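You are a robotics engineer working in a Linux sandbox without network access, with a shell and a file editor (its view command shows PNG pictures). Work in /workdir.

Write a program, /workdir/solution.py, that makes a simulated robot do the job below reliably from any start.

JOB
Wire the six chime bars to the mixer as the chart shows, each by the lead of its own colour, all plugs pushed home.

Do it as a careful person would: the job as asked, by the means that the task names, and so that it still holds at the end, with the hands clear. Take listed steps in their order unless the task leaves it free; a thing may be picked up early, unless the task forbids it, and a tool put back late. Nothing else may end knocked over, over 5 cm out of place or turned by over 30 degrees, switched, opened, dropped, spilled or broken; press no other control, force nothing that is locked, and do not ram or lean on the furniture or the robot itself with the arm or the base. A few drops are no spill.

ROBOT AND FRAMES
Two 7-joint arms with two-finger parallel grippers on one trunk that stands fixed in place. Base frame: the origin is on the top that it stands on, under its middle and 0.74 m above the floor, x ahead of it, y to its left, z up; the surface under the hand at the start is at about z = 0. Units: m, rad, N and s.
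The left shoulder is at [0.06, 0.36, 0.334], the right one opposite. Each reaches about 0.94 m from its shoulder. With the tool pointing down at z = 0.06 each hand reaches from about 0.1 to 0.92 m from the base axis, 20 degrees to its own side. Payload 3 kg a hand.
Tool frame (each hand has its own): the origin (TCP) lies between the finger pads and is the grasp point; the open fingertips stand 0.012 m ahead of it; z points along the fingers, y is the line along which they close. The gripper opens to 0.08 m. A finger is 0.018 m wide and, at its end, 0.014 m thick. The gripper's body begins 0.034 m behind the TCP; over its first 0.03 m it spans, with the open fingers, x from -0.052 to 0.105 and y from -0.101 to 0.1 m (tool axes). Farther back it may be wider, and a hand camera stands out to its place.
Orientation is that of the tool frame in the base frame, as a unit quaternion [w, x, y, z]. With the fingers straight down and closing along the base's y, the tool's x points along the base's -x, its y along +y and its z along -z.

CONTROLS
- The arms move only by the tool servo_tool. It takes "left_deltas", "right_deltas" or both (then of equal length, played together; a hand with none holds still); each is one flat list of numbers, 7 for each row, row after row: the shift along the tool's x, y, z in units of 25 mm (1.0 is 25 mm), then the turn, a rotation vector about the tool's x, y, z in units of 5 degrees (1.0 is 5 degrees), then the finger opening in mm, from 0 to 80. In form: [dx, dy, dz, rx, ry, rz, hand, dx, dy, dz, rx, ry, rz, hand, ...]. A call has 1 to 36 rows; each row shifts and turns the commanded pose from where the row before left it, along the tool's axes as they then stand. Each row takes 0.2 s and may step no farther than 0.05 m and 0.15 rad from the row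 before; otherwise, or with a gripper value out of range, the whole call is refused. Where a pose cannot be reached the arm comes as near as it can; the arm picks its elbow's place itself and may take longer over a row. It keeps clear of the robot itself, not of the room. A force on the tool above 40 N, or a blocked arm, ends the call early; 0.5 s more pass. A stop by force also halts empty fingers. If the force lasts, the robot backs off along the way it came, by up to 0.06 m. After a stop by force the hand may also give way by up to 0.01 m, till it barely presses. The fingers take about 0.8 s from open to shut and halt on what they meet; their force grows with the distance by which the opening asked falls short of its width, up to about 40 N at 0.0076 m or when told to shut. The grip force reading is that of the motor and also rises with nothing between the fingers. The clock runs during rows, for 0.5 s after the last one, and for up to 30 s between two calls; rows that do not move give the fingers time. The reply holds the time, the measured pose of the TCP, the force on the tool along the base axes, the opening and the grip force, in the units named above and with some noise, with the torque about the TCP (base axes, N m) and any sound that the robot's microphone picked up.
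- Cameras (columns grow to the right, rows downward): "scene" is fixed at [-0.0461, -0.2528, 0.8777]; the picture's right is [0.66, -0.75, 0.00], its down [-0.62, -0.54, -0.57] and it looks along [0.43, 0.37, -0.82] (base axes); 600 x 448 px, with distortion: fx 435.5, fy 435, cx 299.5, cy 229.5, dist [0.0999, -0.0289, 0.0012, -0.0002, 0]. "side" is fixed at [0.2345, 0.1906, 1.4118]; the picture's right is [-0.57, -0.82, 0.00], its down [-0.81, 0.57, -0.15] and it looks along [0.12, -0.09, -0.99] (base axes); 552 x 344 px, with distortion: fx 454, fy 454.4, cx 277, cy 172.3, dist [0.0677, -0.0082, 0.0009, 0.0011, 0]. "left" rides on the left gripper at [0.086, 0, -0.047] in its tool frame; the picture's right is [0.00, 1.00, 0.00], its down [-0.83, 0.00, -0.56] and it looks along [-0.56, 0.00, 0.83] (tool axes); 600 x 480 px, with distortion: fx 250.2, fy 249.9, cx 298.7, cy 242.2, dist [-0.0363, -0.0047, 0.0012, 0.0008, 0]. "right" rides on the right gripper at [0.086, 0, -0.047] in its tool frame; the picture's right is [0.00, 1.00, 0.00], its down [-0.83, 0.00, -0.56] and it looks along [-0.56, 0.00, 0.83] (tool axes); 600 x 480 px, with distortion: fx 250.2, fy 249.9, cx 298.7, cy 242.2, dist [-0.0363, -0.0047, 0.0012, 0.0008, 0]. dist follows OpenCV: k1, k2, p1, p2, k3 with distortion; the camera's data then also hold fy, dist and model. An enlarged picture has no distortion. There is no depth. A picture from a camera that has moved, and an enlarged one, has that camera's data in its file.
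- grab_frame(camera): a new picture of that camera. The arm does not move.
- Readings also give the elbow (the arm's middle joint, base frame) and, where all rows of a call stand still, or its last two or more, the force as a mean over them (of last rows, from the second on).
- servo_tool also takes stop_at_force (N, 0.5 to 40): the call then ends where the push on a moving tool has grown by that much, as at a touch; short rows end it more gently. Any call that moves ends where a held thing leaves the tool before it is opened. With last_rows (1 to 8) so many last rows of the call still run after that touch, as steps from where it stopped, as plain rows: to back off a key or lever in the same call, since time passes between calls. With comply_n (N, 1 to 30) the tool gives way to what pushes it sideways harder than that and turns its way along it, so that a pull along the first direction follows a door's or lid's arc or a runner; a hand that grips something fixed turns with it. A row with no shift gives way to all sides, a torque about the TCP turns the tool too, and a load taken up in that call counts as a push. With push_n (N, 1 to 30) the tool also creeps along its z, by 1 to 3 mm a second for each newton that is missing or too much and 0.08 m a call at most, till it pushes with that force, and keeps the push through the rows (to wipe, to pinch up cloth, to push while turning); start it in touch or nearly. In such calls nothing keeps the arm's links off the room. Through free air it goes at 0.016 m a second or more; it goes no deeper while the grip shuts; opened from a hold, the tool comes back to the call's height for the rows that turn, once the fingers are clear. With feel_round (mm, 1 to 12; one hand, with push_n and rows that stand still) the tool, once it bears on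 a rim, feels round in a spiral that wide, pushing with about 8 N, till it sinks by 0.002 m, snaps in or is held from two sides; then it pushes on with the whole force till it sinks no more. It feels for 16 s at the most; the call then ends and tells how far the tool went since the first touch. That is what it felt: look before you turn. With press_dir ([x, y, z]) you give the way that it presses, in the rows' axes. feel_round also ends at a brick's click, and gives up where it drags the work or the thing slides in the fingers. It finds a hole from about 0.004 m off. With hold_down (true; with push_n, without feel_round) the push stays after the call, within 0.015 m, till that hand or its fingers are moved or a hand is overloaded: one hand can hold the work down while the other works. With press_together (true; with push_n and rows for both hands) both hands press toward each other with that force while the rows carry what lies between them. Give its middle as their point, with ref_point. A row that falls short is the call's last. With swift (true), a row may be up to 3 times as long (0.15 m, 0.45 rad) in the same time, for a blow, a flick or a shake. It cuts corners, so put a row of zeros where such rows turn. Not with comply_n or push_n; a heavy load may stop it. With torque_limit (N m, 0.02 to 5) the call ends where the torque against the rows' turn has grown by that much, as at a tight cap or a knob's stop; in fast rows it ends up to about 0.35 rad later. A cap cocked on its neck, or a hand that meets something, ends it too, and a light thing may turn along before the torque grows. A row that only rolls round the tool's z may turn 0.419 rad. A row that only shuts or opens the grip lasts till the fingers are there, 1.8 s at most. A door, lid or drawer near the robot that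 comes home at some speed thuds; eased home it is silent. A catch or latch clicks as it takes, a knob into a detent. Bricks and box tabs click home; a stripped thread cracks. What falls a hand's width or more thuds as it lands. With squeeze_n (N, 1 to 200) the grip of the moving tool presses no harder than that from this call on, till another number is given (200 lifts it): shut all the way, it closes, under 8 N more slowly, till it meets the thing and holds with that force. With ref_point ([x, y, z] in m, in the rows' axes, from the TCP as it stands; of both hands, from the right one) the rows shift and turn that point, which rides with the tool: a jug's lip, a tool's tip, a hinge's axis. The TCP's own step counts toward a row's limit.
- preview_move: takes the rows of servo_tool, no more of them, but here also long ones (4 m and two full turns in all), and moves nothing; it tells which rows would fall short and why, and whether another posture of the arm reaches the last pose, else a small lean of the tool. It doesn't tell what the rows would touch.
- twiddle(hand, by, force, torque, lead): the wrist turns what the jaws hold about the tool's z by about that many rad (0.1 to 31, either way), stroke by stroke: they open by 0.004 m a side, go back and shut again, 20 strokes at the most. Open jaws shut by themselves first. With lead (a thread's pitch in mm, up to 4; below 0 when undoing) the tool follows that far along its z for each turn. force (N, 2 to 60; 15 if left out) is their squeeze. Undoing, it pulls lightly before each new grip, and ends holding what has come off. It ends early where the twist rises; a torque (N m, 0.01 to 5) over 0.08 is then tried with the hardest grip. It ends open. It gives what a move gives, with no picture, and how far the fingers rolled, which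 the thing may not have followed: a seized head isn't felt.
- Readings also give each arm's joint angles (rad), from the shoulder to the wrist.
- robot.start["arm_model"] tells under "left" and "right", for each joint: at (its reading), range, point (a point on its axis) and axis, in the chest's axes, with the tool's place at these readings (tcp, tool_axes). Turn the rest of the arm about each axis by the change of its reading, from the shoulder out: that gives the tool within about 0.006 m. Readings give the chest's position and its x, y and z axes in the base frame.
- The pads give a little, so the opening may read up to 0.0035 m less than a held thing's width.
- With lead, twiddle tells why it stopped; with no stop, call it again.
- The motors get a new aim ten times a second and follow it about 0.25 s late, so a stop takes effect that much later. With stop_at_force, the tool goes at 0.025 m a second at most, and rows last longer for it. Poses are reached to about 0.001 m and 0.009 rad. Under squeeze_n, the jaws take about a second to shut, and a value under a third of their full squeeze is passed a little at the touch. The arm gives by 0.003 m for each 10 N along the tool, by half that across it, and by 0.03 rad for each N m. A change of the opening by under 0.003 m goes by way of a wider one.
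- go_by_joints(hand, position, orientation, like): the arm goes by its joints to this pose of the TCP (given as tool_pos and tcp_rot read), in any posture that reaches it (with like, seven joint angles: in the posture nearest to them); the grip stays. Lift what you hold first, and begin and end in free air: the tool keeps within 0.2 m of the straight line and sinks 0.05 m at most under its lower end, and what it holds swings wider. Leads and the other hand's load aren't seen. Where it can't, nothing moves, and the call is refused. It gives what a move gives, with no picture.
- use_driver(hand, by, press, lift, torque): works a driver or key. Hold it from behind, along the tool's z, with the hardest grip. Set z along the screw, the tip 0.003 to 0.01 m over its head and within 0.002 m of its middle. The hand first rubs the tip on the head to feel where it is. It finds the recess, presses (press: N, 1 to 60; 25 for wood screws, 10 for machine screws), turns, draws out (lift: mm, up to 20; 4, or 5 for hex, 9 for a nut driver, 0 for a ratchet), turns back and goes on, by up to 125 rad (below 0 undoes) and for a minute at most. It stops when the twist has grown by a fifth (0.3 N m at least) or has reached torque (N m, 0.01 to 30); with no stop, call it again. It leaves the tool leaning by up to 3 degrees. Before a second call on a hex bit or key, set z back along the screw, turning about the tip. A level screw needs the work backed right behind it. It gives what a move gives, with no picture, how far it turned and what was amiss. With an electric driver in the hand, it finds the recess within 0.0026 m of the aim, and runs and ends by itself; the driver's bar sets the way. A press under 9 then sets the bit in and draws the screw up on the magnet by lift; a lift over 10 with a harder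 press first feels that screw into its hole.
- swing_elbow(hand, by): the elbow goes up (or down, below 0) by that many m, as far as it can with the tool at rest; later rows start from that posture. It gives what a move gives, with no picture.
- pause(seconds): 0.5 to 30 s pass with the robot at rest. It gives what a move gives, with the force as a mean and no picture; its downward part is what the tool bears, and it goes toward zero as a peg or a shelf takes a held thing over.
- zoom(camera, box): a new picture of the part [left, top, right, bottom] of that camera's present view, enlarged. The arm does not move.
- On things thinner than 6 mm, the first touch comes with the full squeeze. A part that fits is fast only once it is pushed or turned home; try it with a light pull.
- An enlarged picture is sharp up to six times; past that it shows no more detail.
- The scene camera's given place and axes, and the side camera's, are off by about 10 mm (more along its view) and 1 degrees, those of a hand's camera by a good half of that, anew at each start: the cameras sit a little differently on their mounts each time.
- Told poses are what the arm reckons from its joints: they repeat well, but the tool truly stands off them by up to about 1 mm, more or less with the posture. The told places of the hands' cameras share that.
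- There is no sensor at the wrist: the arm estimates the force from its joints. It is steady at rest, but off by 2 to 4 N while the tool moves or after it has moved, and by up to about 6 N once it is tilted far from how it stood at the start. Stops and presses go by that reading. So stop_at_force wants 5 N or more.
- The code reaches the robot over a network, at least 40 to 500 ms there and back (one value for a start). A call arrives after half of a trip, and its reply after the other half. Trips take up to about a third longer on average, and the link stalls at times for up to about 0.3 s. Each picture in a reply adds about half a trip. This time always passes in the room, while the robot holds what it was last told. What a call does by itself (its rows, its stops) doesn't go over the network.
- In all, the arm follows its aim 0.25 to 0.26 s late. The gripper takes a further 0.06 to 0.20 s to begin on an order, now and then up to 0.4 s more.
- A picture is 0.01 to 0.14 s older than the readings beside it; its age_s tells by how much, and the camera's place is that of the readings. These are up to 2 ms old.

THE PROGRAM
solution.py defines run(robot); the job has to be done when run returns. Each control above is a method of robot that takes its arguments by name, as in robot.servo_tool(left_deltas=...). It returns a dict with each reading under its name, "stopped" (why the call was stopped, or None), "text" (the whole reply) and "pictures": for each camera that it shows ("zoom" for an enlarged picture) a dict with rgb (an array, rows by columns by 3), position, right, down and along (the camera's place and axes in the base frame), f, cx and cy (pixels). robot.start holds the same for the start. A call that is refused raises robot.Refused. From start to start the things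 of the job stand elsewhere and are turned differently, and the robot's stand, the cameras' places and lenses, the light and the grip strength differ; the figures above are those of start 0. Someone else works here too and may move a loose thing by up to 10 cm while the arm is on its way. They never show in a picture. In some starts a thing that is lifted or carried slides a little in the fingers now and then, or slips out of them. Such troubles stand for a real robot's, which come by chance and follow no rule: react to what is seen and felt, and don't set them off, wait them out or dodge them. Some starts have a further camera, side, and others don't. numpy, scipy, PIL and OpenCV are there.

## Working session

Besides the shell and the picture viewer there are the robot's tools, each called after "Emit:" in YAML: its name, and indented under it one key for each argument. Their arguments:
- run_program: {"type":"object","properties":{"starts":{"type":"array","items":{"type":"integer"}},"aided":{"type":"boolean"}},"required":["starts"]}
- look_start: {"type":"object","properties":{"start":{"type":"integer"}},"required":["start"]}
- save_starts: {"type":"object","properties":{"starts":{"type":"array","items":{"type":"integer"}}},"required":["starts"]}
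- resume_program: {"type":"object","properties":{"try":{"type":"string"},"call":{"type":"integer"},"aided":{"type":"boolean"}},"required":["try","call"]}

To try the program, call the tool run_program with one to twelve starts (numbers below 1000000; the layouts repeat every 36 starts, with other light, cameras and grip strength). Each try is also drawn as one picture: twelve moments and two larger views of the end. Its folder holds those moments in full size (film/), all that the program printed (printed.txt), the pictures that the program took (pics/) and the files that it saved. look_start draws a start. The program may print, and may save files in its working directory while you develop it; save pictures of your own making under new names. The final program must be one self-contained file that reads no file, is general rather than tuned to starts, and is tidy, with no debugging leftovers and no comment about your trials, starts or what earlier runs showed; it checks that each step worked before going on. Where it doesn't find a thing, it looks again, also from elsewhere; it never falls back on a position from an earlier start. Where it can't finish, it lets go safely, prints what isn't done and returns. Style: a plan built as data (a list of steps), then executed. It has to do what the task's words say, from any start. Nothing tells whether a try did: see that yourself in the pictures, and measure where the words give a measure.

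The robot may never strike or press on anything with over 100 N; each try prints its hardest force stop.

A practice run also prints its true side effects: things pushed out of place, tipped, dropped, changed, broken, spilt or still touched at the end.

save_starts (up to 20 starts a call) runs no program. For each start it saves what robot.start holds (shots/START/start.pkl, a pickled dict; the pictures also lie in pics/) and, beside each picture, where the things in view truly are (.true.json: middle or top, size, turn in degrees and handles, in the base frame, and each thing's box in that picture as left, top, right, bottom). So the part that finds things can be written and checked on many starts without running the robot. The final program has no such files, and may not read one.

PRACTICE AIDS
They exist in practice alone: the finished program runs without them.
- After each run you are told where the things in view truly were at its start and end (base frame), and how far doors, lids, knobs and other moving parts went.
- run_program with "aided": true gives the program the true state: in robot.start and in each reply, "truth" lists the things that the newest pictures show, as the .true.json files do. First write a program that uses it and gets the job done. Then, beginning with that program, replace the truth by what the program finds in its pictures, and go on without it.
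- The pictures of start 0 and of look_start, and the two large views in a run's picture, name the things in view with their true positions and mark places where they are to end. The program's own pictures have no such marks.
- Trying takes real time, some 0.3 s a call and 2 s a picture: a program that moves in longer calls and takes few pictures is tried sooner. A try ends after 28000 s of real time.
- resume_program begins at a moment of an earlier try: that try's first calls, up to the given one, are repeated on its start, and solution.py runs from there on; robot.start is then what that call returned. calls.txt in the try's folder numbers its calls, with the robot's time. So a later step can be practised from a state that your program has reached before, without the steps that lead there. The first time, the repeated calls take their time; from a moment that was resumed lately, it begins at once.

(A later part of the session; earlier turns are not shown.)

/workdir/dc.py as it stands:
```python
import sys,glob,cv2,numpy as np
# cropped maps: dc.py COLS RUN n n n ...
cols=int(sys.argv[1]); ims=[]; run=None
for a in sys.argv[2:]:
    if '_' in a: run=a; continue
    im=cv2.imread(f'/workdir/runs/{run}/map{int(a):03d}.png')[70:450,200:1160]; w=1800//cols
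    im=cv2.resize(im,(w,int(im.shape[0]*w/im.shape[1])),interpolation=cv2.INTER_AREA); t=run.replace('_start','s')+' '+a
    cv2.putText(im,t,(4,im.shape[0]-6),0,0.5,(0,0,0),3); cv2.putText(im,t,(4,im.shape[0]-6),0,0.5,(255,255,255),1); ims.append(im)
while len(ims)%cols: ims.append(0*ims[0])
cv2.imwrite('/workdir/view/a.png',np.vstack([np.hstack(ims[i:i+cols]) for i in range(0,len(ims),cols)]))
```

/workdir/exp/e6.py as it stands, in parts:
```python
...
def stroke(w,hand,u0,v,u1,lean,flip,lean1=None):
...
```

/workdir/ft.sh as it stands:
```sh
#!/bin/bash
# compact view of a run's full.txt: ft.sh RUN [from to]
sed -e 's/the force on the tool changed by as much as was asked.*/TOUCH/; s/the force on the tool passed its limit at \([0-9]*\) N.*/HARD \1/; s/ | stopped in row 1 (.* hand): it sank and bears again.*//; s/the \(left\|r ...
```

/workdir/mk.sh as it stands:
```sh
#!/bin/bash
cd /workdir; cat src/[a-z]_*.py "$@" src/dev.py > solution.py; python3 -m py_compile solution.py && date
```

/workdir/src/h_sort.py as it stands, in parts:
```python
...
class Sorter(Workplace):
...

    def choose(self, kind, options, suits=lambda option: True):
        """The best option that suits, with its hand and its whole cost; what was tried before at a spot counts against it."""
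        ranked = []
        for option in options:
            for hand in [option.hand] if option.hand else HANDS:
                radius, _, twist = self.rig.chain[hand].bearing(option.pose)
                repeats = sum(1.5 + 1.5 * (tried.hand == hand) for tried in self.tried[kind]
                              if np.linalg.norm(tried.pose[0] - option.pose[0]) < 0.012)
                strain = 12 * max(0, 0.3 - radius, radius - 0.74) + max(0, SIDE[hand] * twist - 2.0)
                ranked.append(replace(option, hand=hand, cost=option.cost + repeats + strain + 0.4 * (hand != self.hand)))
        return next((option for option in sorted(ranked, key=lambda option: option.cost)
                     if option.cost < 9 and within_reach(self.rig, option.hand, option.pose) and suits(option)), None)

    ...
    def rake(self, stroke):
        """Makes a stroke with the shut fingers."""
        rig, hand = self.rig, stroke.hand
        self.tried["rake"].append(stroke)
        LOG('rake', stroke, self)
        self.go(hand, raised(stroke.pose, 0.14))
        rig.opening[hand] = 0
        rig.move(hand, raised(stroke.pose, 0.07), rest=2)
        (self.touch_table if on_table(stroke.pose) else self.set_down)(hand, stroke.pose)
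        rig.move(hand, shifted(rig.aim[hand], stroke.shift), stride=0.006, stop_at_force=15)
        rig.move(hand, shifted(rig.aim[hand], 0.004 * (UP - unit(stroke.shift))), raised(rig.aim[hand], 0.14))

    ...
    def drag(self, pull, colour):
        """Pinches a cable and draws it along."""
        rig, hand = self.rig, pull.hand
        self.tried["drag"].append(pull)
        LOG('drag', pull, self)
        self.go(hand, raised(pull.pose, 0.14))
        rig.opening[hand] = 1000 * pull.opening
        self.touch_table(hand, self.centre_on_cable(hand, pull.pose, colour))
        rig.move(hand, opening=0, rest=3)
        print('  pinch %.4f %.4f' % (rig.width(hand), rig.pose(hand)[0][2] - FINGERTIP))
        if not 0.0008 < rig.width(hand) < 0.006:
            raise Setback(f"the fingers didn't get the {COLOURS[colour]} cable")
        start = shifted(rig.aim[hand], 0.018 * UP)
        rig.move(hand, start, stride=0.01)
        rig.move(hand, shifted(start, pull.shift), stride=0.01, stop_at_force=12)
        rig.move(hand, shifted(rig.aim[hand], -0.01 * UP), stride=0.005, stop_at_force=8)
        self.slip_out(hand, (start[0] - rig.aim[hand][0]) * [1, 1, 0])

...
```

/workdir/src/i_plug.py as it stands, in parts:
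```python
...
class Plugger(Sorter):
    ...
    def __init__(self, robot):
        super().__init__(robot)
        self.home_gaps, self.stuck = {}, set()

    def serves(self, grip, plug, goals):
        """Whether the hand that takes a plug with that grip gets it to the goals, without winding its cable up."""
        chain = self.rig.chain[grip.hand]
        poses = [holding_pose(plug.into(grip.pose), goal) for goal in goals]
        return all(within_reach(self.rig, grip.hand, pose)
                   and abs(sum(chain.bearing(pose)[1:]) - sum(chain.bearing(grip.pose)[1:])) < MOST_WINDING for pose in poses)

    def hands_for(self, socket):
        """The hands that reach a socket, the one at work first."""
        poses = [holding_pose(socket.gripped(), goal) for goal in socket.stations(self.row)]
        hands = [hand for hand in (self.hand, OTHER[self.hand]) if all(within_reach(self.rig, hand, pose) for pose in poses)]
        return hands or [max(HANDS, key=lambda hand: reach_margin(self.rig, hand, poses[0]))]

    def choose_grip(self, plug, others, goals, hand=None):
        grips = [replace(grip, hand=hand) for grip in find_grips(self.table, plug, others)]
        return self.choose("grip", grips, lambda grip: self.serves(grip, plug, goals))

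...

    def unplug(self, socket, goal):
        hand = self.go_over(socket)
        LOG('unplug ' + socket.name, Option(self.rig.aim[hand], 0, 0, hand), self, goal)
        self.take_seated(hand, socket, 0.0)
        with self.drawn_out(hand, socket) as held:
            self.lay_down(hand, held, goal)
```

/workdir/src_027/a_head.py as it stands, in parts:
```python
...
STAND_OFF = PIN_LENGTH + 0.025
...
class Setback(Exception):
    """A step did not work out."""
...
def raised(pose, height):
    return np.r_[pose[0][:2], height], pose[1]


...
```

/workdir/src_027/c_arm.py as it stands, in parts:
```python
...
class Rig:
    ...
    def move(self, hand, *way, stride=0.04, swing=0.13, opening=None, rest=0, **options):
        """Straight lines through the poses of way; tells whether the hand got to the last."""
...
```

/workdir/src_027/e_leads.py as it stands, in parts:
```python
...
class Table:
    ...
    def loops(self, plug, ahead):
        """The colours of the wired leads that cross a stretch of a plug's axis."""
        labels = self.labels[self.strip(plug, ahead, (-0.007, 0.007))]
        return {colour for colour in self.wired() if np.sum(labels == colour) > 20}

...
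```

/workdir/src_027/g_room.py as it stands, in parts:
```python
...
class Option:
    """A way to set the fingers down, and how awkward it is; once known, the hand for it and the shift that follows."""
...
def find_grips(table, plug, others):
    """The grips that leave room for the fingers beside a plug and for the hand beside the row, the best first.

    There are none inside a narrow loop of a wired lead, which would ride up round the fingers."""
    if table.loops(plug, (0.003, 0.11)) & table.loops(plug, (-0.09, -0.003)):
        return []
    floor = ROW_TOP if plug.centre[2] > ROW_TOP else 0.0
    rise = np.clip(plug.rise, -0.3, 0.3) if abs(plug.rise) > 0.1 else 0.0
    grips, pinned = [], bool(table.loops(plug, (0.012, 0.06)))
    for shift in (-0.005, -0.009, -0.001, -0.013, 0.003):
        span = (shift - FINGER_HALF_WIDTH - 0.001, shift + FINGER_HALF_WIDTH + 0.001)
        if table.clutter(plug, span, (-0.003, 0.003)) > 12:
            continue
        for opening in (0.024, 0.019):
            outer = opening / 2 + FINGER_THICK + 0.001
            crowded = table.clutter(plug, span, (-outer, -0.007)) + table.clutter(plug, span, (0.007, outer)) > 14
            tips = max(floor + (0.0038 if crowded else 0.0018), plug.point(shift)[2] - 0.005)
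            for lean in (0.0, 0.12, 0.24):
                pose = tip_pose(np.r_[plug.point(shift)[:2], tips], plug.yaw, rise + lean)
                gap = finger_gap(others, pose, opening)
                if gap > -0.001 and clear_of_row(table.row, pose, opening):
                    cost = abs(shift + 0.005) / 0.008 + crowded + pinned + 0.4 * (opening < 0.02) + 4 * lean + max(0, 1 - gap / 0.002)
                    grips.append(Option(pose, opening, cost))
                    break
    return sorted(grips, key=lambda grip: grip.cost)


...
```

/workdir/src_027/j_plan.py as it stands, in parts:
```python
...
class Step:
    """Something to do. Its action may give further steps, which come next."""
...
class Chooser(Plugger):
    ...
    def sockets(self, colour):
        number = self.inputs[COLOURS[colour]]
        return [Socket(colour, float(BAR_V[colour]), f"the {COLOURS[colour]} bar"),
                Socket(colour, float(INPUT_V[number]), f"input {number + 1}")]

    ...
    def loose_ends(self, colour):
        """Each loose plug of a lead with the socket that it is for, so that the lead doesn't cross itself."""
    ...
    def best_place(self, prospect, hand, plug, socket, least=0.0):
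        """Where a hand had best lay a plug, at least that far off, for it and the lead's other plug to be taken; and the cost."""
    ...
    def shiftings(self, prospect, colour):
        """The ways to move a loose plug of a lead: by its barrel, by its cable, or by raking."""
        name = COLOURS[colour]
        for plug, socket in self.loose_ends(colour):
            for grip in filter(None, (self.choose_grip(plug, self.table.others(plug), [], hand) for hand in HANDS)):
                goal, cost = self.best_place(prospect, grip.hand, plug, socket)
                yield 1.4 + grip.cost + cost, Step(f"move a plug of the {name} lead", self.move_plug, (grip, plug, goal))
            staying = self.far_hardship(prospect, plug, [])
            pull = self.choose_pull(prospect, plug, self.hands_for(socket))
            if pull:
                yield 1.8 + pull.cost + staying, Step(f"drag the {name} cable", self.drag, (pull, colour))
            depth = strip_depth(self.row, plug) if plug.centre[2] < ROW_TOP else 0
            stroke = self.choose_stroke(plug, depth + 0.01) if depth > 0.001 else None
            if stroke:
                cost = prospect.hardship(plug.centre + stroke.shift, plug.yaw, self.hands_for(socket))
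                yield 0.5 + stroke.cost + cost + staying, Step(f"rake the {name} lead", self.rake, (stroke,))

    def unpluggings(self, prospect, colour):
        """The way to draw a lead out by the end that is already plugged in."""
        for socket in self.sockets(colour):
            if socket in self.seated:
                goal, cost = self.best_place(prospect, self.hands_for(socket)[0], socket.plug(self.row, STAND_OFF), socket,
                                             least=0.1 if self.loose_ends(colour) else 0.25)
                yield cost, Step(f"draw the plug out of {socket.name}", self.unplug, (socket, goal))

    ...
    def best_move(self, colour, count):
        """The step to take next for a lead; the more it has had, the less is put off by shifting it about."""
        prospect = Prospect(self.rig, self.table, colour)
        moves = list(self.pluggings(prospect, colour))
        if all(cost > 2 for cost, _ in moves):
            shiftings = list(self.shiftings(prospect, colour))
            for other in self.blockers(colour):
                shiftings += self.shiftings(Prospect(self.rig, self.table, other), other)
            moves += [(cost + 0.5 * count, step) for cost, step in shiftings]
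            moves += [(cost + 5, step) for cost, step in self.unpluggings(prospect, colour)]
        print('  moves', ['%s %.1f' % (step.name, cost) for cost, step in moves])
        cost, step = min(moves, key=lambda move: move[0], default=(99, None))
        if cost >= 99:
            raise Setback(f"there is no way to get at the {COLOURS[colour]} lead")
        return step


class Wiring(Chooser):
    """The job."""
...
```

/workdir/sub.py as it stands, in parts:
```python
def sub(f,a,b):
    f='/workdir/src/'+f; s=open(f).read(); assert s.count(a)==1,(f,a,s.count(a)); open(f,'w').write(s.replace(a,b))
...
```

```bash
cd /workdir; ./ft.sh 028_start211 440 2000 | grep 't=\|mouth\|^  seated\|^[a-zA-Z]' | cut -c1-100 | awk '{printf "%s | ", $0; if ($0 !~ /^ /) printf "\n"}' | sed 's/  seated/s/g; s/  mouth/m/g; s/pitch [-0-9.]* //; s/  */ /g' | cut -c1-700 | head -80
```

```text
444 t=770 plug input 2 right at [-213 -20 4] cost 1.0 [0 0] | 
TEST DROP 459 at [-77 54 43] | 
m [ 0. -0.8 0.5] gap 0.0142 [17.8 0.2 0.1] False | s [-11.7 -0. -0. ] | s [0. 0. 0.] | s [-8.3 0.3 0. ] | plug into input 2: the red plug didn't stay in input 2 | 
479 t=824 plug input 2 right at [-63 65 4] cost 1.0 [0 0] | 
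plug into input 2: the fingers didn't get down beside the red plug | 
495 t=844 plug input 2 right at [-77 65 4] cost 1.5 [0 0] | 
TEST DROP 505 at [-75 62 92] | 
plug into input 2: the fingers hold no plug: they are 0.0 mm apart | 
518 t=877 unplug the red bar right at [-22 320 98] cost 0.0 [-86 110] | 
s [-6.8 -0.6 -0. ] | s [-13.7 -0.1 0. ] | s [-3.9 -0.4 0. ] | 540 t=914 plug the red bar left at [-117 416 2] cost 2.1 [0 0] | 
TEST DROP 553 at [-101 331 92] | 
plug into the red bar: the fingers hold no plug: they are 0.0 mm apart | 
s [-20.4 -0.1 -0. ] | s [-3.3 -0.3 -0. ] | s [-11.7 -0.1 0. ] | 571 t=964 plug the red bar left at [-126 371 2] cost 0.2 [0 0] | 
plug into the red bar: the left hand didn't get down to the table | 
s [-6.4 0. -0. ] | s [-3.2 -0.2 -0. ] | s [-11.7 -0.1 0. ] | 594 t=993 plug the red bar right at [-126 370 2] cost 3.4 [0 0] | 
m [ 0. -0.8 0.2] gap -0.0030 [35.2 -0.5 -0.1] True | s [ 2.6 -0.5 -0.1] | 623 t=1048 unplug the red bar right at [-22 320 98] cost 0.0 [-63 98] | 
s [-6.8 -0.5 -0. ] | s [-13.7 -0.1 0. ] | s [-3.7 -0.4 0. ] | 645 t=1085 plug the red bar right at [-88 416 2] cost 0.1 [0 0] | 
m [ 0. -0.8 0.3] gap -0.0033 [35.5 -0.1 -0.4] True | s [ 2.8 -0.6 -0. ] | 675 t=1134 move purple right at [-229 231 2] cost 0.0 [ 59 178] | 
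694 t=1172 drag right at [-206 5 1] cost 0.5 [ 57 -57] | 
711 t=1201 plug input 5 right at [-178 348 2] cost 0.0 [0 0] | 
m [ 0. -1. 0.1] gap -0.0023 [34.5 0.1 -0.4] True | s [ 1.9 -0.6 -0. ] | 736 t=1255 plug the purple bar right at [-137 -161 2] cost 1.2 [0 0] | 
plug into the purple bar: the right hand didn't get over the purple plug | 
750 t=1272 drag left at [-172 -136 1] cost 1.2 [-75 130] | 
768 t=1305 move purple left at [-257 -62 4] cost 1.0 [71 19] | 
787 t=1336 plug the purple bar right at [-210 -54 2] cost 0.6 [0 0] | 
m [ 0. -1. 0.3] gap -0.0021 [34.3 -0.4 0.2] True | s [ 1.8 -0.8 0. ] | 820 t=1409 unplug the red bar right at [-22 320 98] cost 0.0 [-100 88] | 
s [-7. -0.5 -0. ] | s [-13.3 -0.1 0. ] | s [-12.6 -0.7 0. ] | 842 t=1445 plug the red bar right at [-128 408 2] cost 0.5 [0 0] | 
m [ 0. -0.7 0.3] gap -0.0035 [35.7 -0.4 -0.4] True | s [ 3. -0.6 -0. ] | 870 t=1497 unplug the red bar right at [-22 320 98] cost 0.0 [-100 88] | 
s [-7.1 0.6 0. ] | s [-13.4 -0.1 0. ] | s [-3.6 -0.5 0. ] | 892 t=1534 plug the red bar left at [-128 408 2] cost 2.7 [0 0] | 
m [0. 0.5 0.3] gap -0.0041 [36.2 -0.1 -0.3] True | s [ 2.5 0.6 -0.1] | 921 t=1594 unplug the red bar left at [-22 320 98] cost 0.0 [-100 88] | 
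s [-20.1 -0.1 -0. ] | s [-3.5 -0.2 -0. ] | s [-11.9 -0.1 0. ] | 943 t=1634 plug the red bar left at [-125 405 2] cost 4.7 [0 0] | 
m [0. 0.8 0.3] gap -0.0031 [35.4 -0.3 -0.5] True | s [ 2.7 0.4 -0.1] | 971 t=1688 unplug the red bar left at [-22 320 98] cost 0.0 [-63 98] | 
s [-20. -0.1 -0. ] | s [-3.4 -0.4 -0. ] | s [-11.3 -0.2 0. ] | 993 t=1724 plug the red bar left at [-91 404 2] cost 1.0 [0 0] | 
m [0. 0.6 0.4] gap -0.0034 [35.6 0.1 0.4] True | s [ 2.6 0.4 -0.1] | 1021 t=1776 unplug the red bar left at [-22 320 98] cost 0.0 [-100 88] | 
s [-6.6 0. -0. ] | s [-3.3 -0.4 -0. ] | s [-11.6 -0.1 0. ] | 1043 t=1816 plug the red bar right at [-125 407 2] cost 6.4 [0 0] | 
m [ 0. -0.8 0.4] gap -0.0034 [35.6 -0.4 -0.5] True | s [ 3. -0.3 -0. ] | 1074 t=1870 plug input 4 left at [-250 -131 2] cost 0.4 [0 0] | 
m [-0. 0.8 0.1] gap -0.0018 [34. -0.7 0.4] True | s [ 1.7 0.4 -0. ] | 1100 t=1918 plug the orange bar right at [-308 288 2] cost 0.4 [0 0] | 
m [ 0. -0.8 0.4] gap -0.0023 [34.5 -0.6 0.1] True | s [ 2.5 -0.8 -0.1] | 1132 t=1978 unplug the red bar right at [-22 320 98] cost 0.0 [-100 88] | 
s [-6.7 -0.7 -0. ] | s [-13.4 -0.1 0. ] | s [-3.7 -0.4 0. ] | 1154 t=2014 drag right at [-143 373 1] cost 0.2 [-15 26] | 
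s [-6.8 -0.6 -0. ] | s [-13.4 -0. 0. ] | s [-3.6 -0.5 0. ] | 1179 t=2048 plug the red bar right at [-150 422 2] cost 0.0 [0 0] | 
m [ 0. -0.8 0.5] gap -0.0034 [35.6 -0.2 0.3] True | s [ 3. -0.6 -0. ] | 1207 t=2104 unplug the red bar right at [-22 320 98] cost 0.0 [-100 88] | 
s [-6.9 -0.6 -0. ] | s [-4. -0.1 0. ] | s [-3.6 -0.3 0. ] | 1229 t=2140 drag right at [-144 354 1] cost 0.3 [-8 29] | 
s [-6.8 -0.5 -0. ] | s [-13.5 -0.1 0. ] | s [-13. -0. 0.] | 1254 t=2174 plug the red bar right at [-138 422 2] cost 0.5 [0 0] | 
m [ 0. -0.9 0.5] gap -0.0036 [35.8 -0.3 -0.7] True | s [ 3. -0.4 -0. ] | 1282 t=2225 unplug the red bar right at [-22 320 98] cost 0.0 [-100 88] | 
s [-7.1 -0.5 -0. ] | s [-13.6 -0.1 0. ] | s [-3.7 -0.4 0. ] | 1304 t=2261 drag right at [-146 335 1] cost 0.5 [-20 35] | 
s [-6.8 -0.6 -0. ] | s [-3.7 -0.1 0. ] | s [-3.6 -0.5 0. ] | 1329 t=2295 plug the red bar right at [-150 417 2] cost 4.0 [0 0] | 
m [ 0. -1. 0.4] gap -0.0037 [35.9 -0.3 0.2] True | s [ 2.9 -0.8 -0.1] | 1357 t=2349 unplug the red bar right at [-22 320 98] cost 0.0 [-100 88] | 
s [-6.8 0.1 -0. ] | s [-13.5 -0.1 0. ] | s [-3.8 -0.4 0. ] | 1383 t=2388 drag right at [-157 319 1] cost 0.6 [-35 -20] | 
s [-7. -0.5 -0. ] | s [-13.4 -0.1 0. ] | s [-3.6 -0.5 0. ] | 1408 t=2422 plug the red bar right at [-162 392 2] cost 0.0 [0 0] | 
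m [ 0. -0.8 0.5] gap -0.0043 [36.6 -0.1 -0.2] True | s [ 2.9 -0.7 -0.1] | 1436 t=2480 unplug the red bar right at [-22 320 98] cost 0.0 [-100 88] | 
s [-7. -0.7 -0. ] | s [-3.9 -0.2 0. ] | s [-3.6 -0.4 0. ] | 1458 t=2516 drag right at [-156 299 1] cost 0.8 [13 48] | 
s [-7.2 0. -0. ] | s [-13.8 -0.2 0. ] | s [-3.7 -0.4 0. ] | 1483 t=2551 plug the red bar right at [-115 438 2] cost 0.2 [0 0] | 
m [ 0. -0.7 0.3] gap -0.0036 [35.8 -0.1 -0.2] True | s [ 2.9 -0.7 -0. ] | 1511 t=2603 unplug the red bar right at [-22 320 98] cost 0.0 [-100 88] | 
s [-6.9 -0.5 -0. ] | s [-13.4 -0.1 0. ] | s [-3.6 -0.4 0. ] | 1533 t=2639 drag right at [-156 280 1] cost 1.0 [ 0 80] | 
s [-6.8 -0.6 -0. ] | s [-3.7 -0.1 0. ] | s [-3.6 -0.3 0. ] | 1558 t=2676 plug the red bar right at [-122 449 2] cost 0.8 [0 0] | 
m [ 0. -0.8 0.5] gap -0.0038 [36. -0.4 -0.4] True | s [ 2.5 -0.9 -0. ] | 1586 t=2729 unplug the red bar right at [-22 320 98] cost 0.0 [-63 128] | 
s [-7.1 -0.6 -0. ] | s [-3.8 -0.1 0. ] | s [-3.5 -0.5 0. ] | 1608 t=2766 plug the red bar left at [-89 452 2] cost 0.4 [0 0] | 
m [0. 0.6 0.2] gap -0.0037 [35.9 -0.3 0.1] True | s [ 2.8 0.7 -0.1] | 1639 t=2824 drag left at [-92 109 1] cost 2.9 [-193 52] | 
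1656 t=2851 drag left at [-162 183 1] cost 3.9 [-26 97] | 
1673 t=2878 drag right at [-154 174 1] cost 2.6 [-62 232] | 
1691 t=2909 rake right at [-68 35 6] cost 0.0 [-35 0] | 
1701 t=2927 rake right at [-74 22 6] cost 0.4 [-33 0] | 
1711 t=2941 rake right at [-84 13 6] cost 1.0 [-24 0] | 
1723 t=2961 unplug the red bar right at [-22 320 98] cost 0.0 [-54 133] | 
s [-6.9 -0.6 -0. ] | s [-13.5 -0.1 0. ] | s [-3.5 -0.6 -0. ] | 1745 t=3000 plug the red bar left at [-78 460 2] cost 0.9 [0 0] | 
m [0. 0.3 0.2] gap -0.0030 [35.2 0.5 -0.2] True | s [ 2.6 0.8 -0. ] | 1774 t=3059 unplug the red bar left at [-22 320 98] cost 0.0 [-63 143] | 
s [-20.2 -0.1 -0. ] | s [-3.7 -0. -0. ] | s [-11.6 -0.1 0. ] | 1796 t=3097 plug the red bar right at [-91 455 2] cost 3.4 [0 0] | 
m [ 0. -0.9 0.5] gap -0.0034 [35.6 -0.5 -0.7] True | s [ 2.8 -0.9 -0.1] | 1823 t=3150 rake right at [-92 6 7] cost 1.6 [-16 0] | 
1837 t=3168 rake left at [-71 20 6] cost 1.9 [-46 0] | 
1848 t=3186 drag left at [-150 199 1] cost 4.2 [ 0 130] | 
1865 t=3216 rake left at [-57 83 7] cost 0.1 [-59 0] | 
1875 t=3234 rake left at [-72 74 6] cost 1.0 [-43 0] | 
1885 t=3250 plug input 2 left at [-134 91 2] cost 1.0 [0 0] | 
m [-0. 0.7 0.3] gap -0.0027 [35. -0.4 -0.3] True | s [ 1.8 0.3 -0. ] | s [ 1.7 -0.8 -0. ] | s [ 1.5 -0.4 -0.1] | s [ 1.9 -0.4 -0.1] | s [ 1.4 -0.6 -0.1] | s [ 1.9 -0.6 0. ] | s [ 1.8 -0.7 -0. ] | s [ 1.5 -0.7 0.1] | s [ 1.6 -0.9 -0.1] | s [ 1.5 -0.9 0. ] | s [ 2.1 -0.9 -0. ] | s [ 2.4 -0.9 -0.1] | s [ 2.8 -0.6 -0.1] | All six leads are wired. | 
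real time 4366, in calls 4217 | 
```

```bash
cd /workdir; grep 'moves' runs/028_start211/full.txt | sed -n 12,60p | cut -c1-260 | sed 's/move a plug of the/mv/g; s/ lead//g; s/ cable//g; s/draw the plug out of/OUT/g; s/plug into/IN/g; s/the //g' | head -24; python3 dc.py 3 028_start211 518 540 623 820 1639 1885
```

```text
  moves ['IN input 2 1.5']
  moves ['IN input 2 2.0']
  moves ['OUT red bar 7.8']
  moves ['IN red bar 4.3', 'mv red 8.4', 'mv red 9.4', 'drag red 7.0']
  moves ['IN red bar 2.6', 'mv red 6.9', 'mv red 7.1', 'drag red 8.0']
  moves ['IN red bar 5.9', 'mv red 13.4', 'mv red 10.6', 'drag red 8.5']
  moves ['OUT red bar 7.6']
  moves ['IN red bar 2.5', 'mv red 8.6', 'mv red 8.6', 'drag red 9.0']
  moves ['IN input 5 5.7', 'drag purple 3.1', 'mv purple 4.3', 'mv purple 2.9', 'drag purple 7.2']
  moves ['IN purple bar 4.8', 'IN input 5 3.9', 'mv purple 2.9', 'mv purple 3.0', 'drag purple 2.8', 'mv purple 4.5', 'drag purple 4.9']
  moves ['IN purple bar 3.3', 'IN input 5 1.1']
  moves ['IN purple bar 1.2']
  moves ['IN purple bar 7.2', 'mv purple 8.8', 'mv purple 11.6', 'drag purple 5.0', 'OUT input 5 7.4']
  moves ['mv purple 5.2', 'drag purple 6.8', 'OUT input 5 8.6']
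  moves ['IN purple bar 0.6']
  moves ['OUT red bar 7.6']
  moves ['IN red bar 2.7', 'mv red 5.4', 'mv red 4.9', 'drag red 5.0']
  moves ['OUT red bar 7.6']
  moves ['IN red bar 4.9', 'mv red 7.9', 'mv red 8.9', 'drag red 6.0']
  moves ['OUT red bar 7.6']
  moves ['IN red bar 6.9', 'mv red 11.0', 'mv red 11.3', 'drag red 7.2']
  moves ['OUT red bar 7.6']
  moves ['IN red bar 3.4', 'mv red 8.2', 'mv red 8.9', 'drag red 8.0']
  moves ['OUT red bar 7.6']
```

View /workdir/view/a.png

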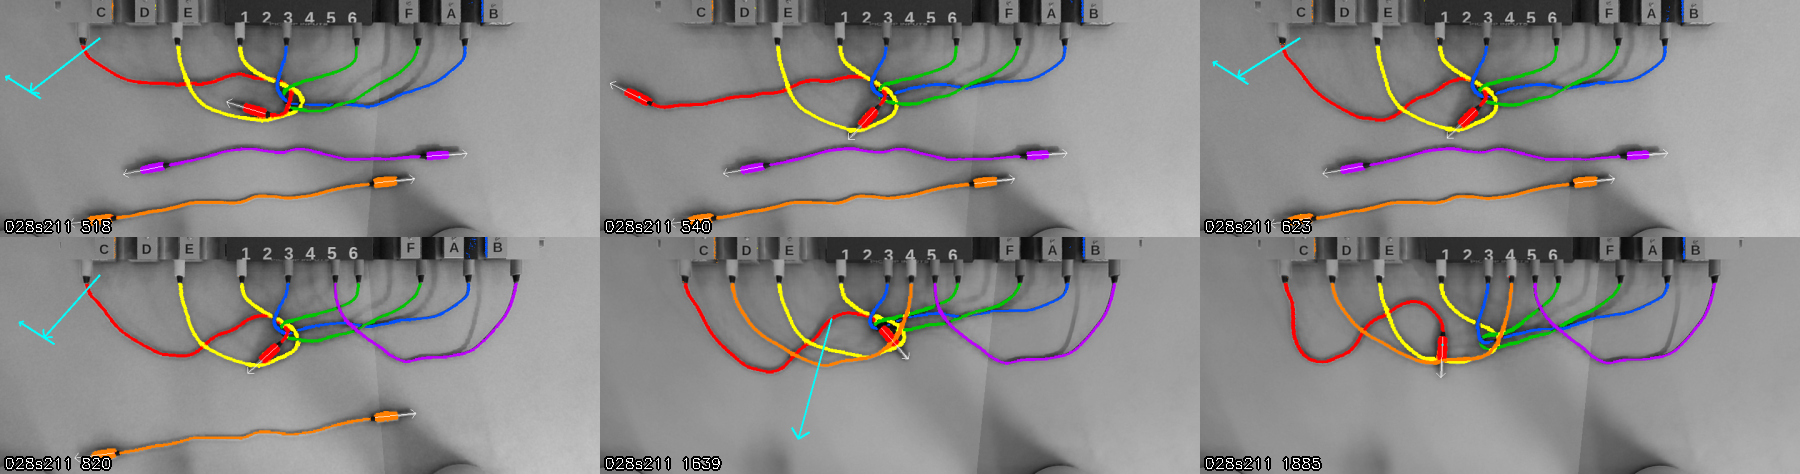

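```bash
cd /workdir; cat > /tmp/e.py <<'EOF'
from sub import *
sub('h_sort.py', """        rig.opening[hand] = 0
        rig.move(hand, raised(stroke.pose, 0.07), rest=2)
        (self.touch_table""", """        rig.move(hand, opening=0, rest=3)
        if not rig.move(hand, raised(stroke.pose, 0.09), stride=0.025, rest=2):
            raise Setback(f"the {hand} hand didn't get over the lead")
        (self.touch_table""")
sub('i_plug.py', """        self.home_gaps, self.stuck = {}, set()
""", """        self.home_gaps, self.stuck, self.unplugged = {}, set(), []
""")
sub('i_plug.py', """    def unplug(self, socket, goal):
""", """    def unplug(self, socket, goal):
        self.unplugged.append(socket.colour)
""")
sub('j_plan.py', """        \"\"\"The way to draw a lead out by the end that is already plugged in.\"\"\"
        for socket in self.sockets(colour):
            if socket in self.seated:
                goal, cost = self.best_place(prospect, self.hands_for(socket)[0], socket.plug(self.row, STAND_OFF), socket,
                                             least=0.1 if self.loose_ends(colour) else 0.25)
""", """        \"\"\"The way to draw a lead out by the end that is already plugged in, farther each time.\"\"\"
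        least = min(0.28, 0.12 + 0.08 * self.unplugged.count(colour)) if self.loose_ends(colour) else 0.25
        for socket in self.sockets(colour):
            if socket in self.seated:
                plug = socket.plug(self.row, STAND_OFF)
                goal, cost = self.best_place(prospect, self.hands_for(socket)[0], plug, socket, least)
""")
EOF
PYTHONPATH=. python3 /tmp/e.py; cat mkres.py; ./ft.sh 028_start211 505 520 | cut -c1-120; grep -n '' runs/028_start211/calls.txt | sed -n 505,520p | cut -c1-150; python3 -m pyflakes --version; cat src/[a-z]_*.py | awk 'length>120' | wc -l; cat src/[a-z]_*.py | awk 'length>130' | wc -l
```

```text
# mkres.py RUN:call:seated:steps ...  -> exp/res.py (practice harness for resume_program)
from lib import *
import sys
out={}
for a in sys.argv[1:]:
    run,call,seated,steps=a.split(':',3); call=int(call); mounts={}
    for f in sorted(glob.glob(f'runs/{run}/dbg*.pkl')):
        for v in loaddbg(f)[1]:
            mounts[v.hand]=np.r_[v.told_axes@(v.at-v.told_at),Rotation.from_matrix((v.axes@v.told_axes.T).T).as_rotvec()].tolist()
        if len(mounts)==2: break
    row={k:float(v) for k,v in pickle.load(open(sorted(glob.glob(f'runs/{run}/tab*.pkl'))[-1],'rb'))['row'].items()}
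    clock=float(open(f'runs/{run}/calls.txt').read().split('\n')[call-1].split()[1])
    out[clock]=(row,mounts,seated,steps)
open('exp/res.py','w').write('''
def run(robot):
    cases=%r
    row,mounts,seated,steps=cases[min(cases,key=lambda t:abs(t-robot.start.get('clock',0)-1))] if 'clock' in robot.start else cases[min(cases,key=lambda t:abs(t-robot.pause(seconds=0.5)['clock']))]
    robot.start.update(robot.pause(seconds=0.5))
    robot.start['pictures'] = {h: robot.grab_frame(camera=h)['pictures'][h] for h in HANDS}
    job = Wiring(robot); job.row=Row(**row); job.rig.mount={h:np.array(m) for h,m in mounts.items()}
    job.inputs=dict(red=1,orange=3,yellow=0,green=5,blue=2,purple=4)
    job.hand=min(HANDS,key=lambda h:job.rig.pose(h)[0][2])
    for w in seated.split(','):
        for k in ((0,1) if len(w)==1 else (int(w[1]),)) if w else ():
            s=job.sockets('roygbp'.index(w[0]))[k]; job.seated[s]=s.plug(job.row)
    def gains():
        for h in (job.hand,OTHER[job.hand]): job.survey(hand=h)
    plan=[Step('gains',gains,tries=2)]+eval(steps)+[Step("clear the left hand", job.park, ("left",)), Step("clear the right hand", job.park, ("right",))]
    execute(plan, job.recover)
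    print(job.report())
'''%out)
print(list(out))
518 t=877 unplug the red bar right at [-22 320  98] pitch -0.00 cost 0.0 [-86 110]
505:505 860.0 s servo_tool
506:506 861.1 s servo_tool
507:507 862.5 s servo_tool
508:508 864.1 s servo_tool
509:509 865.6 s servo_tool
510:510 866.6 s servo_tool
511:511 867.9 s servo_tool
512:512 868.7 s servo_tool
513:513 870.5 s go_by_joints
514:514 871.6 s pause
515:515 871.7 s zoom
516:516 871.9 s zoom
517:517 875.7 s go_by_joints
518:518 876.9 s servo_tool
519:519 877.7 s servo_tool
520:520 878.8 s servo_tool
67
16
python3.13: No module named pyflakes
```

```bash
cd /workdir; ./py mkres.py "028_start211:512:y,g,b,r0:[Step('wire',job.wiring_steps),Step('wire',job.wiring_steps)]"; ./mk.sh exp/res.py
```

```text
[868.7]
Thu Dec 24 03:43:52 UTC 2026
```

Emit:
resume_program:
  try: "028_start211"
  call: 512

```text
start 211: the program ran to its end; ended at 7326 s after 3628 calls; force stops 2, the hardest at 46 N; side effects: none; picture: runs/029_start211/film.png
truly, at the start (base frame, m): red pickup lead middle [0.348, 0.063, 0.005]; red jack plug middle [0.402, 0.259, 0.007], turned -175.0 degrees; red jack plug middle [0.169, 0.042, 0.011], turned -106.0 degrees; orange pickup lead middle [0.177, -0.012, 0.003]; orange jack plug middle [0.146, 0.224, 0.007], turned 171.0 degrees; orange jack plug middle [0.208, -0.248, 0.007], turned 14.0 degrees; yellow pickup lead middle [0.375, -0.128, 0.006]; yellow jack plug middle [0.427, 0.092, 0.007], turned -42.0 degrees; yellow jack plug middle [0.387, -0.366, 0.007], turned -173.0 degrees; green pickup lead middle [0.281, -0.053, 0.003]; green jack plug middle [0.282, -0.291, 0.007], turned 12.0 degrees; green jack plug middle [0.28, 0.185, 0.007], turned 6.0 degrees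; blue pickup lead middle [0.374, -0.083, 0.004]; blue jack plug middle [0.446, -0.308, 0.007], turned -162.0 degrees; blue jack plug middle [0.352, 0.15, 0.007], turned 2.0 degrees; purple pickup lead middle [0.237, -0.09, 0.003]
truly, at the end (base frame, m): red pickup lead middle [0.355, 0.086, 0.016]; red jack plug middle [0.453, 0.22, 0.036], turned -90.0 degrees; red jack plug middle [0.304, -0.109, 0.009], turned -81.0 degrees; orange pickup lead middle [0.343, 0.005, 0.026]; orange jack plug middle [0.453, 0.15, 0.036], turned -89.0 degrees; orange jack plug middle [0.453, -0.118, 0.036], turned -97.0 degrees; yellow pickup lead middle [0.363, -0.027, 0.02]; yellow jack plug middle [0.453, 0.08, 0.036], turned -90.0 degrees; yellow jack plug middle [0.453, -0.012, 0.036], turned -91.0 degrees; green pickup lead middle [0.387, -0.159, 0.014]; green jack plug middle [0.453, -0.28, 0.036], turned -90.0 degrees; green jack plug middle [0.453, -0.187, 0.036], turned -90.0 degrees; blue pickup lead middle [0.374, -0.178, 0.018]; blue jack plug middle [0.453, -0.35, 0.036], turned 90.0 degrees; blue jack plug middle [0.453, -0.083, 0.036], turned 91.0 degrees; purple pickup lead middle [0.349, -0.268, 0.02]
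119 draw the plug out of the red bar: the plug was held back on its way
194 draw the plug out of the red bar: the plug was held back on its way
557 draw the plug out of the red bar: the plug was held back on its way
1322 draw the plug out of the red bar: the plug was held back on its way
1363 plug into input 2: no room for the fingers at the red plug
1464 drag the red cable: the fingers didn't get the red cable
1562 plug into input 2: no room for the fingers at the red plug
1576 plug into input 2: no room for the fingers at the red plug
1645 drag the red cable: the fingers didn't get the red cable
1659 drag the red cable: the fingers didn't get the red cable
1674 drag the red cable: the fingers didn't get the red cable
1750 plug into input 2: no room for the fingers at the red plug
1765 plug into input 2: no room for the fingers at the red plug
1905 plug into the red bar: no room for the fingers at the red plug
2174 drag the red cable: the fingers didn't get the red cable
2338 plug into input 2: the left hand didn't get down to the table
2582 drag the red cable: the fingers didn't get the red cable
2669 drag the red cable: the fingers didn't get the red cable
2683 drag the red cable: the fingers didn't get the red cable
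2697 drag the red cable: the fingers didn't get the red cable
2858 drag the red cable: the red cable isn't where it was seen
2877 draw the plug out of the red bar: the plug was held back on its way
2966 draw the plug out of the red bar: the plug was held back on its way
3100 drag the red cable: the fingers didn't get the red cable
3114 drag the red cable: the fingers didn't get the red cable
3134 draw the plug out of the red bar: the plug was held back on its way
3211 drag the red cable: the fingers didn't get the red cable
3351 plug into the red bar: the red plug isn't where it was seen
3370 plug into the red bar: the red plug isn't where it was seen
3387 plug into the red bar: the red plug isn't where it was seen
3627 No plug is home in: input 2.
3627 real time 8137, in calls 7932
```

```bash
cd /workdir; ./ft.sh 029_start211 0 2000 | grep 't=\|^[a-zA-Z]' | cut -c1-100 | sed 's/pitch [-0-9.]* //; s/  */ /g' | head -60 | paste - - ; ls runs/029_start211/map*.png | wc -l
```

```text
22 t=892 unplug the red bar left at [-22 320 98] cost 0.0 [-63 158]	44 t=932 plug the red bar left at [-95 456 2] cost 0.0 [0 0]
78 t=1016 rake left at [-72 24 6] cost 0.0 [-43 0]	89 t=1032 drag left at [-139 171 1] cost 4.0 [-60 104]
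108 t=1065 unplug the red bar left at [-22 320 98] cost 0.0 [193 155]	draw the plug out of the red bar: the plug was held back on its way
133 t=1112 plug the red bar left at [-75 324 2] cost 0.0 [0 0]	159 t=1160 rake left at [-61 29 6] cost 0.0 [-56 0]
170 t=1177 rake left at [-79 29 9] cost 1.3 [-34 0]	183 t=1201 unplug the red bar left at [-22 320 98] cost 0.0 [245 159]
draw the plug out of the red bar: the plug was held back on its way	208 t=1249 plug the red bar left at [-88 327 2] cost 1.0 [0 0]
234 t=1292 rake left at [-40 34 12] cost 1.6 [-70 0]	245 t=1310 rake left at [-48 16 11] cost 1.4 [-63 0]
256 t=1326 rake left at [-95 42 6] cost 1.4 [-15 0]	271 t=1346 move purple right at [-230 228 2] cost 0.4 [ 59 177]
291 t=1388 plug the purple bar right at [-207 -41 2] cost 0.5 [0 0]	316 t=1441 plug input 5 right at [-199 40 2] cost 0.0 [0 0]
347 t=1491 unplug the red bar right at [-22 320 98] cost 0.0 [-134 -244]	369 t=1535 plug the red bar right at [-154 90 4] cost 2.4 [0 0]
399 t=1592 unplug the red bar right at [-22 320 98] cost 0.0 [-154 -317]	421 t=1639 move red left at [-177 29 2] cost 0.9 [-141 -84]
449 t=1688 plug input 2 left at [-283 -29 4] cost 1.0 [0 0]	485 t=1746 unplug input 2 left at [-23 52 98] cost 0.0 [-75 387]
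507 t=1793 plug the red bar left at [-88 340 2] cost 0.0 [0 0]	533 t=1836 rake left at [-95 28 7] cost 1.6 [-20 0]
546 t=1857 unplug the red bar left at [-22 320 98] cost 0.0 [222 157]	draw the plug out of the red bar: the plug was held back on its way
571 t=1903 plug the red bar right at [-75 323 2] cost 1.9 [0 0]	598 t=1950 rake right at [-74 37 6] cost 1.0 [-37 0]
609 t=1966 rake right at [-55 28 9] cost 1.9 [-59 0]	624 t=1987 plug input 4 left at [-252 -134 2] cost 0.4 [0 0]
650 t=2037 plug the orange bar right at [-308 289 2] cost 0.4 [0 0]	680 t=2092 rake right at [-85 37 7] cost 4.6 [-32 0]
693 t=2113 unplug the red bar right at [-22 320 98] cost 0.0 [-154 -317]	715 t=2161 drag right at [-205 68 1] cost 0.3 [-39 -10]
740 t=2194 drag right at [-232 64 1] cost 0.3 [-39 10]	765 t=2227 plug the red bar right at [-213 64 2] cost 0.5 [0 0]
793 t=2280 unplug the red bar right at [-22 320 98] cost 0.0 [-188 -222]	815 t=2324 plug the red bar left at [-211 106 2] cost 0.9 [0 0]
844 t=2381 unplug the red bar left at [-22 320 98] cost 0.0 [-188 -222]	866 t=2423 plug the red bar right at [-207 95 2] cost 3.4 [0 0]
896 t=2489 unplug the red bar right at [-22 320 98] cost 0.0 [-188 -222]	922 t=2536 drag right at [-228 141 1] cost 0.3 [-39 -10]
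948 t=2571 plug the red bar left at [-230 101 4] cost 1.4 [0 0]	977 t=2627 unplug the red bar left at [-22 320 98] cost 0.0 [-188 -222]
999 t=2670 plug the red bar right at [-209 108 4] cost 3.9 [0 0]	1029 t=2732 unplug the red bar right at [-22 320 98] cost 0.0 [-188 -222]
1051 t=2777 drag right at [-246 151 1] cost 0.4 [-28 28]	1076 t=2811 plug the red bar right at [-224 129 2] cost 0.9 [0 0]
1105 t=2868 unplug the red bar right at [-22 320 98] cost 0.0 [-188 -222]	1127 t=2913 plug the red bar left at [-211 108 2] cost 5.4 [0 0]
1156 t=2985 unplug the red bar left at [-22 320 98] cost 0.0 [-188 -222]	1182 t=3030 drag left at [-264 158 1] cost 0.5 [-35 20]
1207 t=3067 plug the red bar left at [-219 159 2] cost 1.0 [0 0]	1236 t=3122 unplug the red bar left at [-22 320 98] cost 0.0 [-188 -222]
1258 t=3164 drag left at [-231 138 1] cost 1.8 [-28 28]	1283 t=3195 plug the red bar left at [-225 114 2] cost 1.0 [0 0]
1311 t=3253 unplug the red bar left at [-22 320 98] cost 0.0 [245 159]	draw the plug out of the red bar: the plug was held back on its way
150
```

```bash
cd /workdir; python3 dc.py 3 029_start211 22 78 108 159 183 234 347 421 449 485 507 533 693 793 1311
```

```text
(no output)
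```

View /workdir/view/a.png

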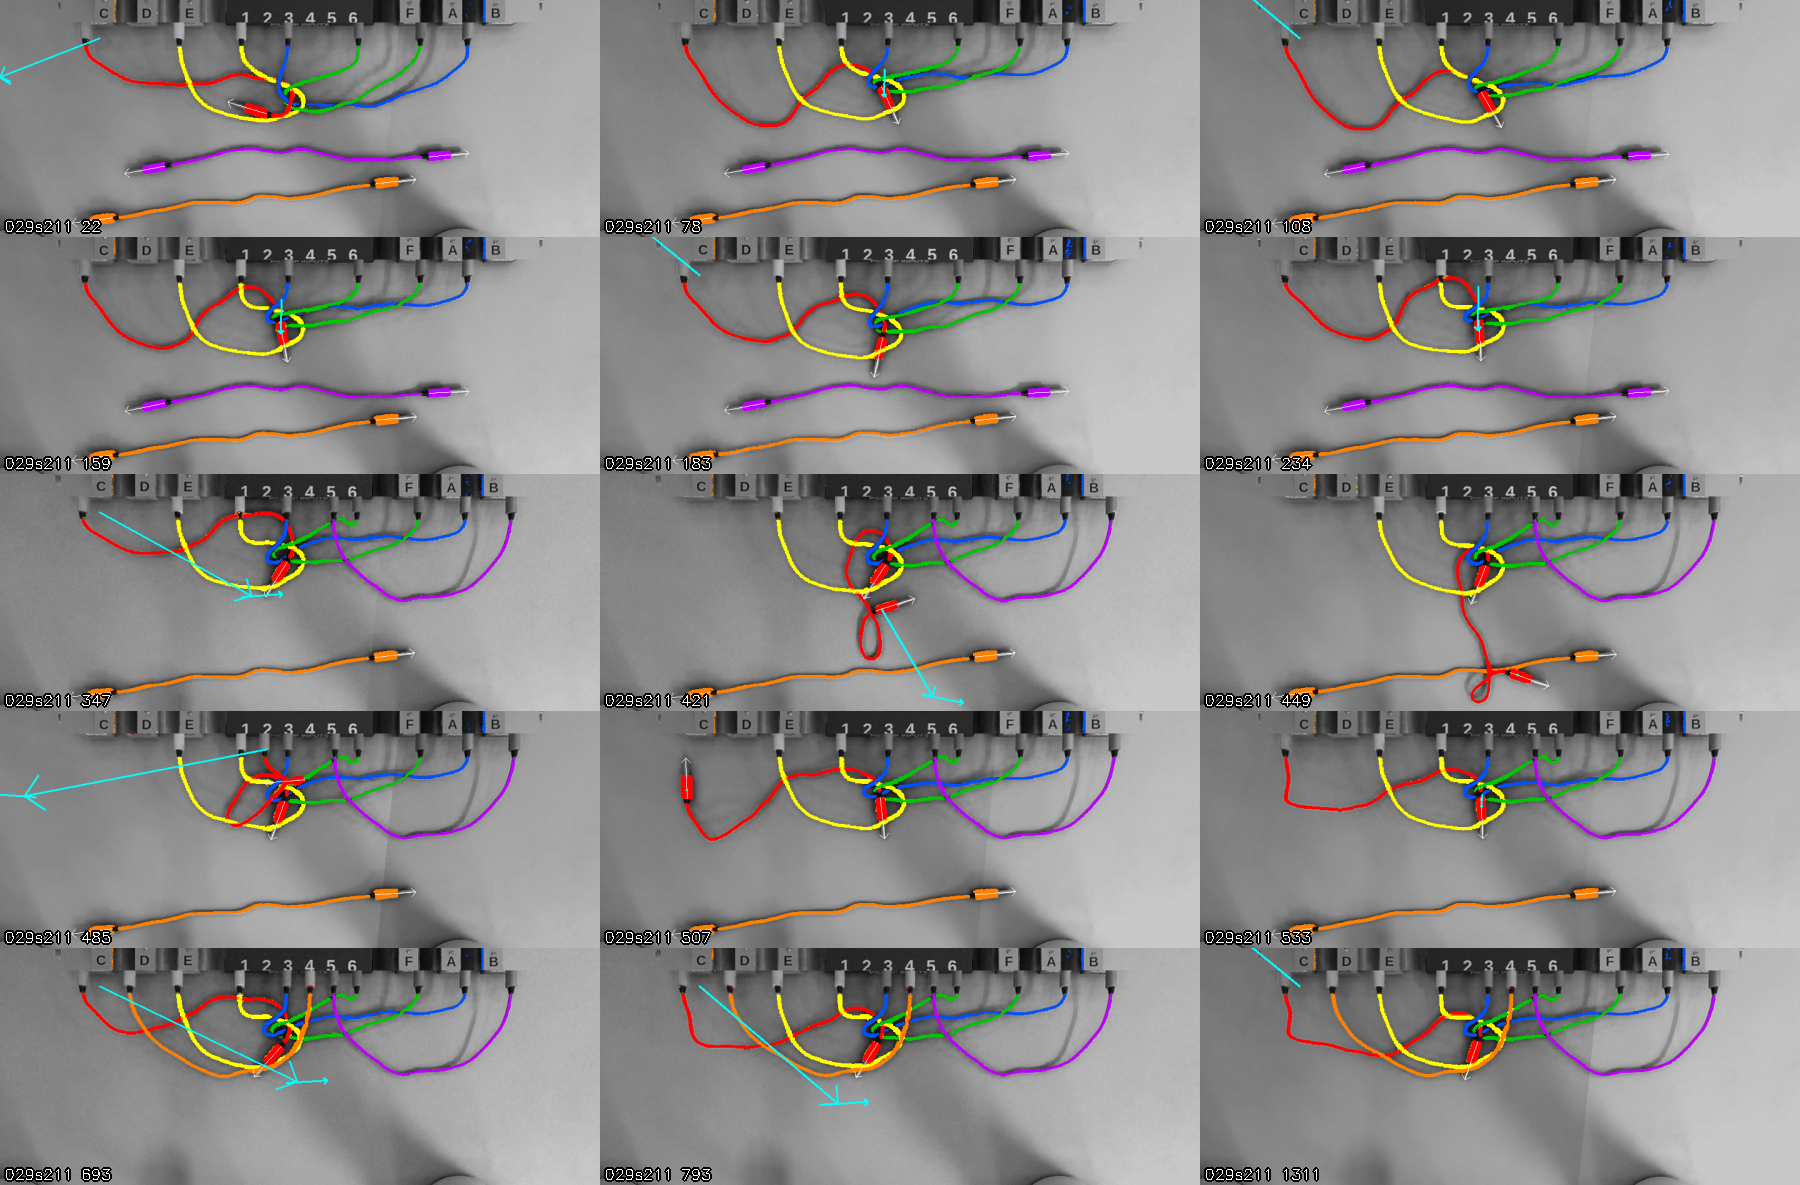

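```bash
cd /workdir; cat > /tmp/e.py <<'EOF'
from sub import *
sub('j_plan.py', """        \"\"\"The way to draw a lead out by the end that is already plugged in, farther each time.\"\"\"
        least = min(0.28, 0.12 + 0.08 * self.unplugged.count(colour)) if self.loose_ends(colour) else 0.25
        for socket in self.sockets(colour):
            if socket in self.seated:
                plug = socket.plug(self.row, STAND_OFF)
                goal, cost = self.best_place(prospect, self.hands_for(socket)[0], plug, socket, least)
                yield cost, Step(""", """        \"\"\"The way to draw a lead out by the end that is already plugged in; it promises less each time.\"\"\"
        least, repeats = 0.1 if self.loose_ends(colour) else 0.25, self.unplugged.count(colour)
        for socket in self.sockets(colour):
            if socket in self.seated and repeats < 4:
                plug = socket.plug(self.row, STAND_OFF)
                goal, cost = self.best_place(prospect, self.hands_for(socket)[0], plug, socket, least)
                yield 5 + 3 * repeats + cost, Step(""")
sub('j_plan.py', """            moves += [(cost + 5, step) for cost, step in self.unpluggings(prospect, colour)]
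""", """            moves += self.unpluggings(prospect, colour)
""")
sub('g_room.py', """    There are none inside a narrow loop of a wired lead, which would ride up round the fingers.\"\"\"
    if table.loops(plug, (0.003, 0.11)) & table.loops(plug, (-0.09, -0.003)):
        return []
""", """    Inside a narrow loop of a wired lead, which may ride up round the fingers, they are a last resort.\"\"\"
    looped = bool(table.loops(plug, (0.003, 0.11)) & table.loops(plug, (-0.09, -0.003)))
""")
sub('g_room.py', """                    cost = abs(shift + 0.005) / 0.008 + crowded + pinned + 0.4 * (opening < 0.02) + 4 * lean + max(0, 1 - gap / 0.002)
                    grips.append(Option(pose, opening, cost))
""", """                    cost = abs(shift + 0.005) / 0.008 + 0.4 * (opening < 0.02) + 4 * lean + max(0, 1 - gap / 0.002)
                    grips.append(Option(pose, opening, cost + crowded + pinned + 6 * looped))
""")
sub('h_sort.py', "if option.cost < 9 and within_reach", "if option.cost < limit and within_reach")
sub('h_sort.py', "def choose(self, kind, options, suits=lambda option: True):", "def choose(self, kind, options, suits=lambda option: True, limit=9):")
sub('i_plug.py', """return self.choose("grip", grips, lambda grip: self.serves(grip, plug, goals))""", """return self.choose("grip", grips, lambda grip: self.serves(grip, plug, goals), limit=16)""")
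EOF
PYTHONPATH=. python3 /tmp/e.py; grep -n 'find_grips' src/*.py; cat > exp/cap.py <<'EOF'

_wire = Wiring.wire
def wire(self, colour, count):
    if REC.n > 650:
        raise SystemExit
    return _wire(self, colour, count)
Wiring.wire = wire
EOF
grep -rn "narrow loop\|ride up" src_0*/ | head
```

```text
src/g_room.py:95:def find_grips(table, plug, others):
src/i_plug.py:63:        grips = [replace(grip, hand=hand) for grip in find_grips(self.table, plug, others)]
src/i_plug.py:98:        grips = [grip for grip in find_grips(table, plug, table.others(plug)) if self.serves(replace(grip, hand=hand), plug, goals)]
src/j_plan.py:97:                if not find_grips(self.table, plug, self.table.others(plug))
src/j_plan.py:99:                and find_grips(self.table, plug, [rest for rest in self.table.others(plug) if rest is not other])}
src_013/g_room.py:91:    There are none inside a narrow loop of a wired lead, which would ride up round the fingers."""
src_018/g_room.py:91:    There are none inside a narrow loop of a wired lead, which would ride up round the fingers."""
src_027/g_room.py:98:    There are none inside a narrow loop of a wired lead, which would ride up round the fingers."""
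```

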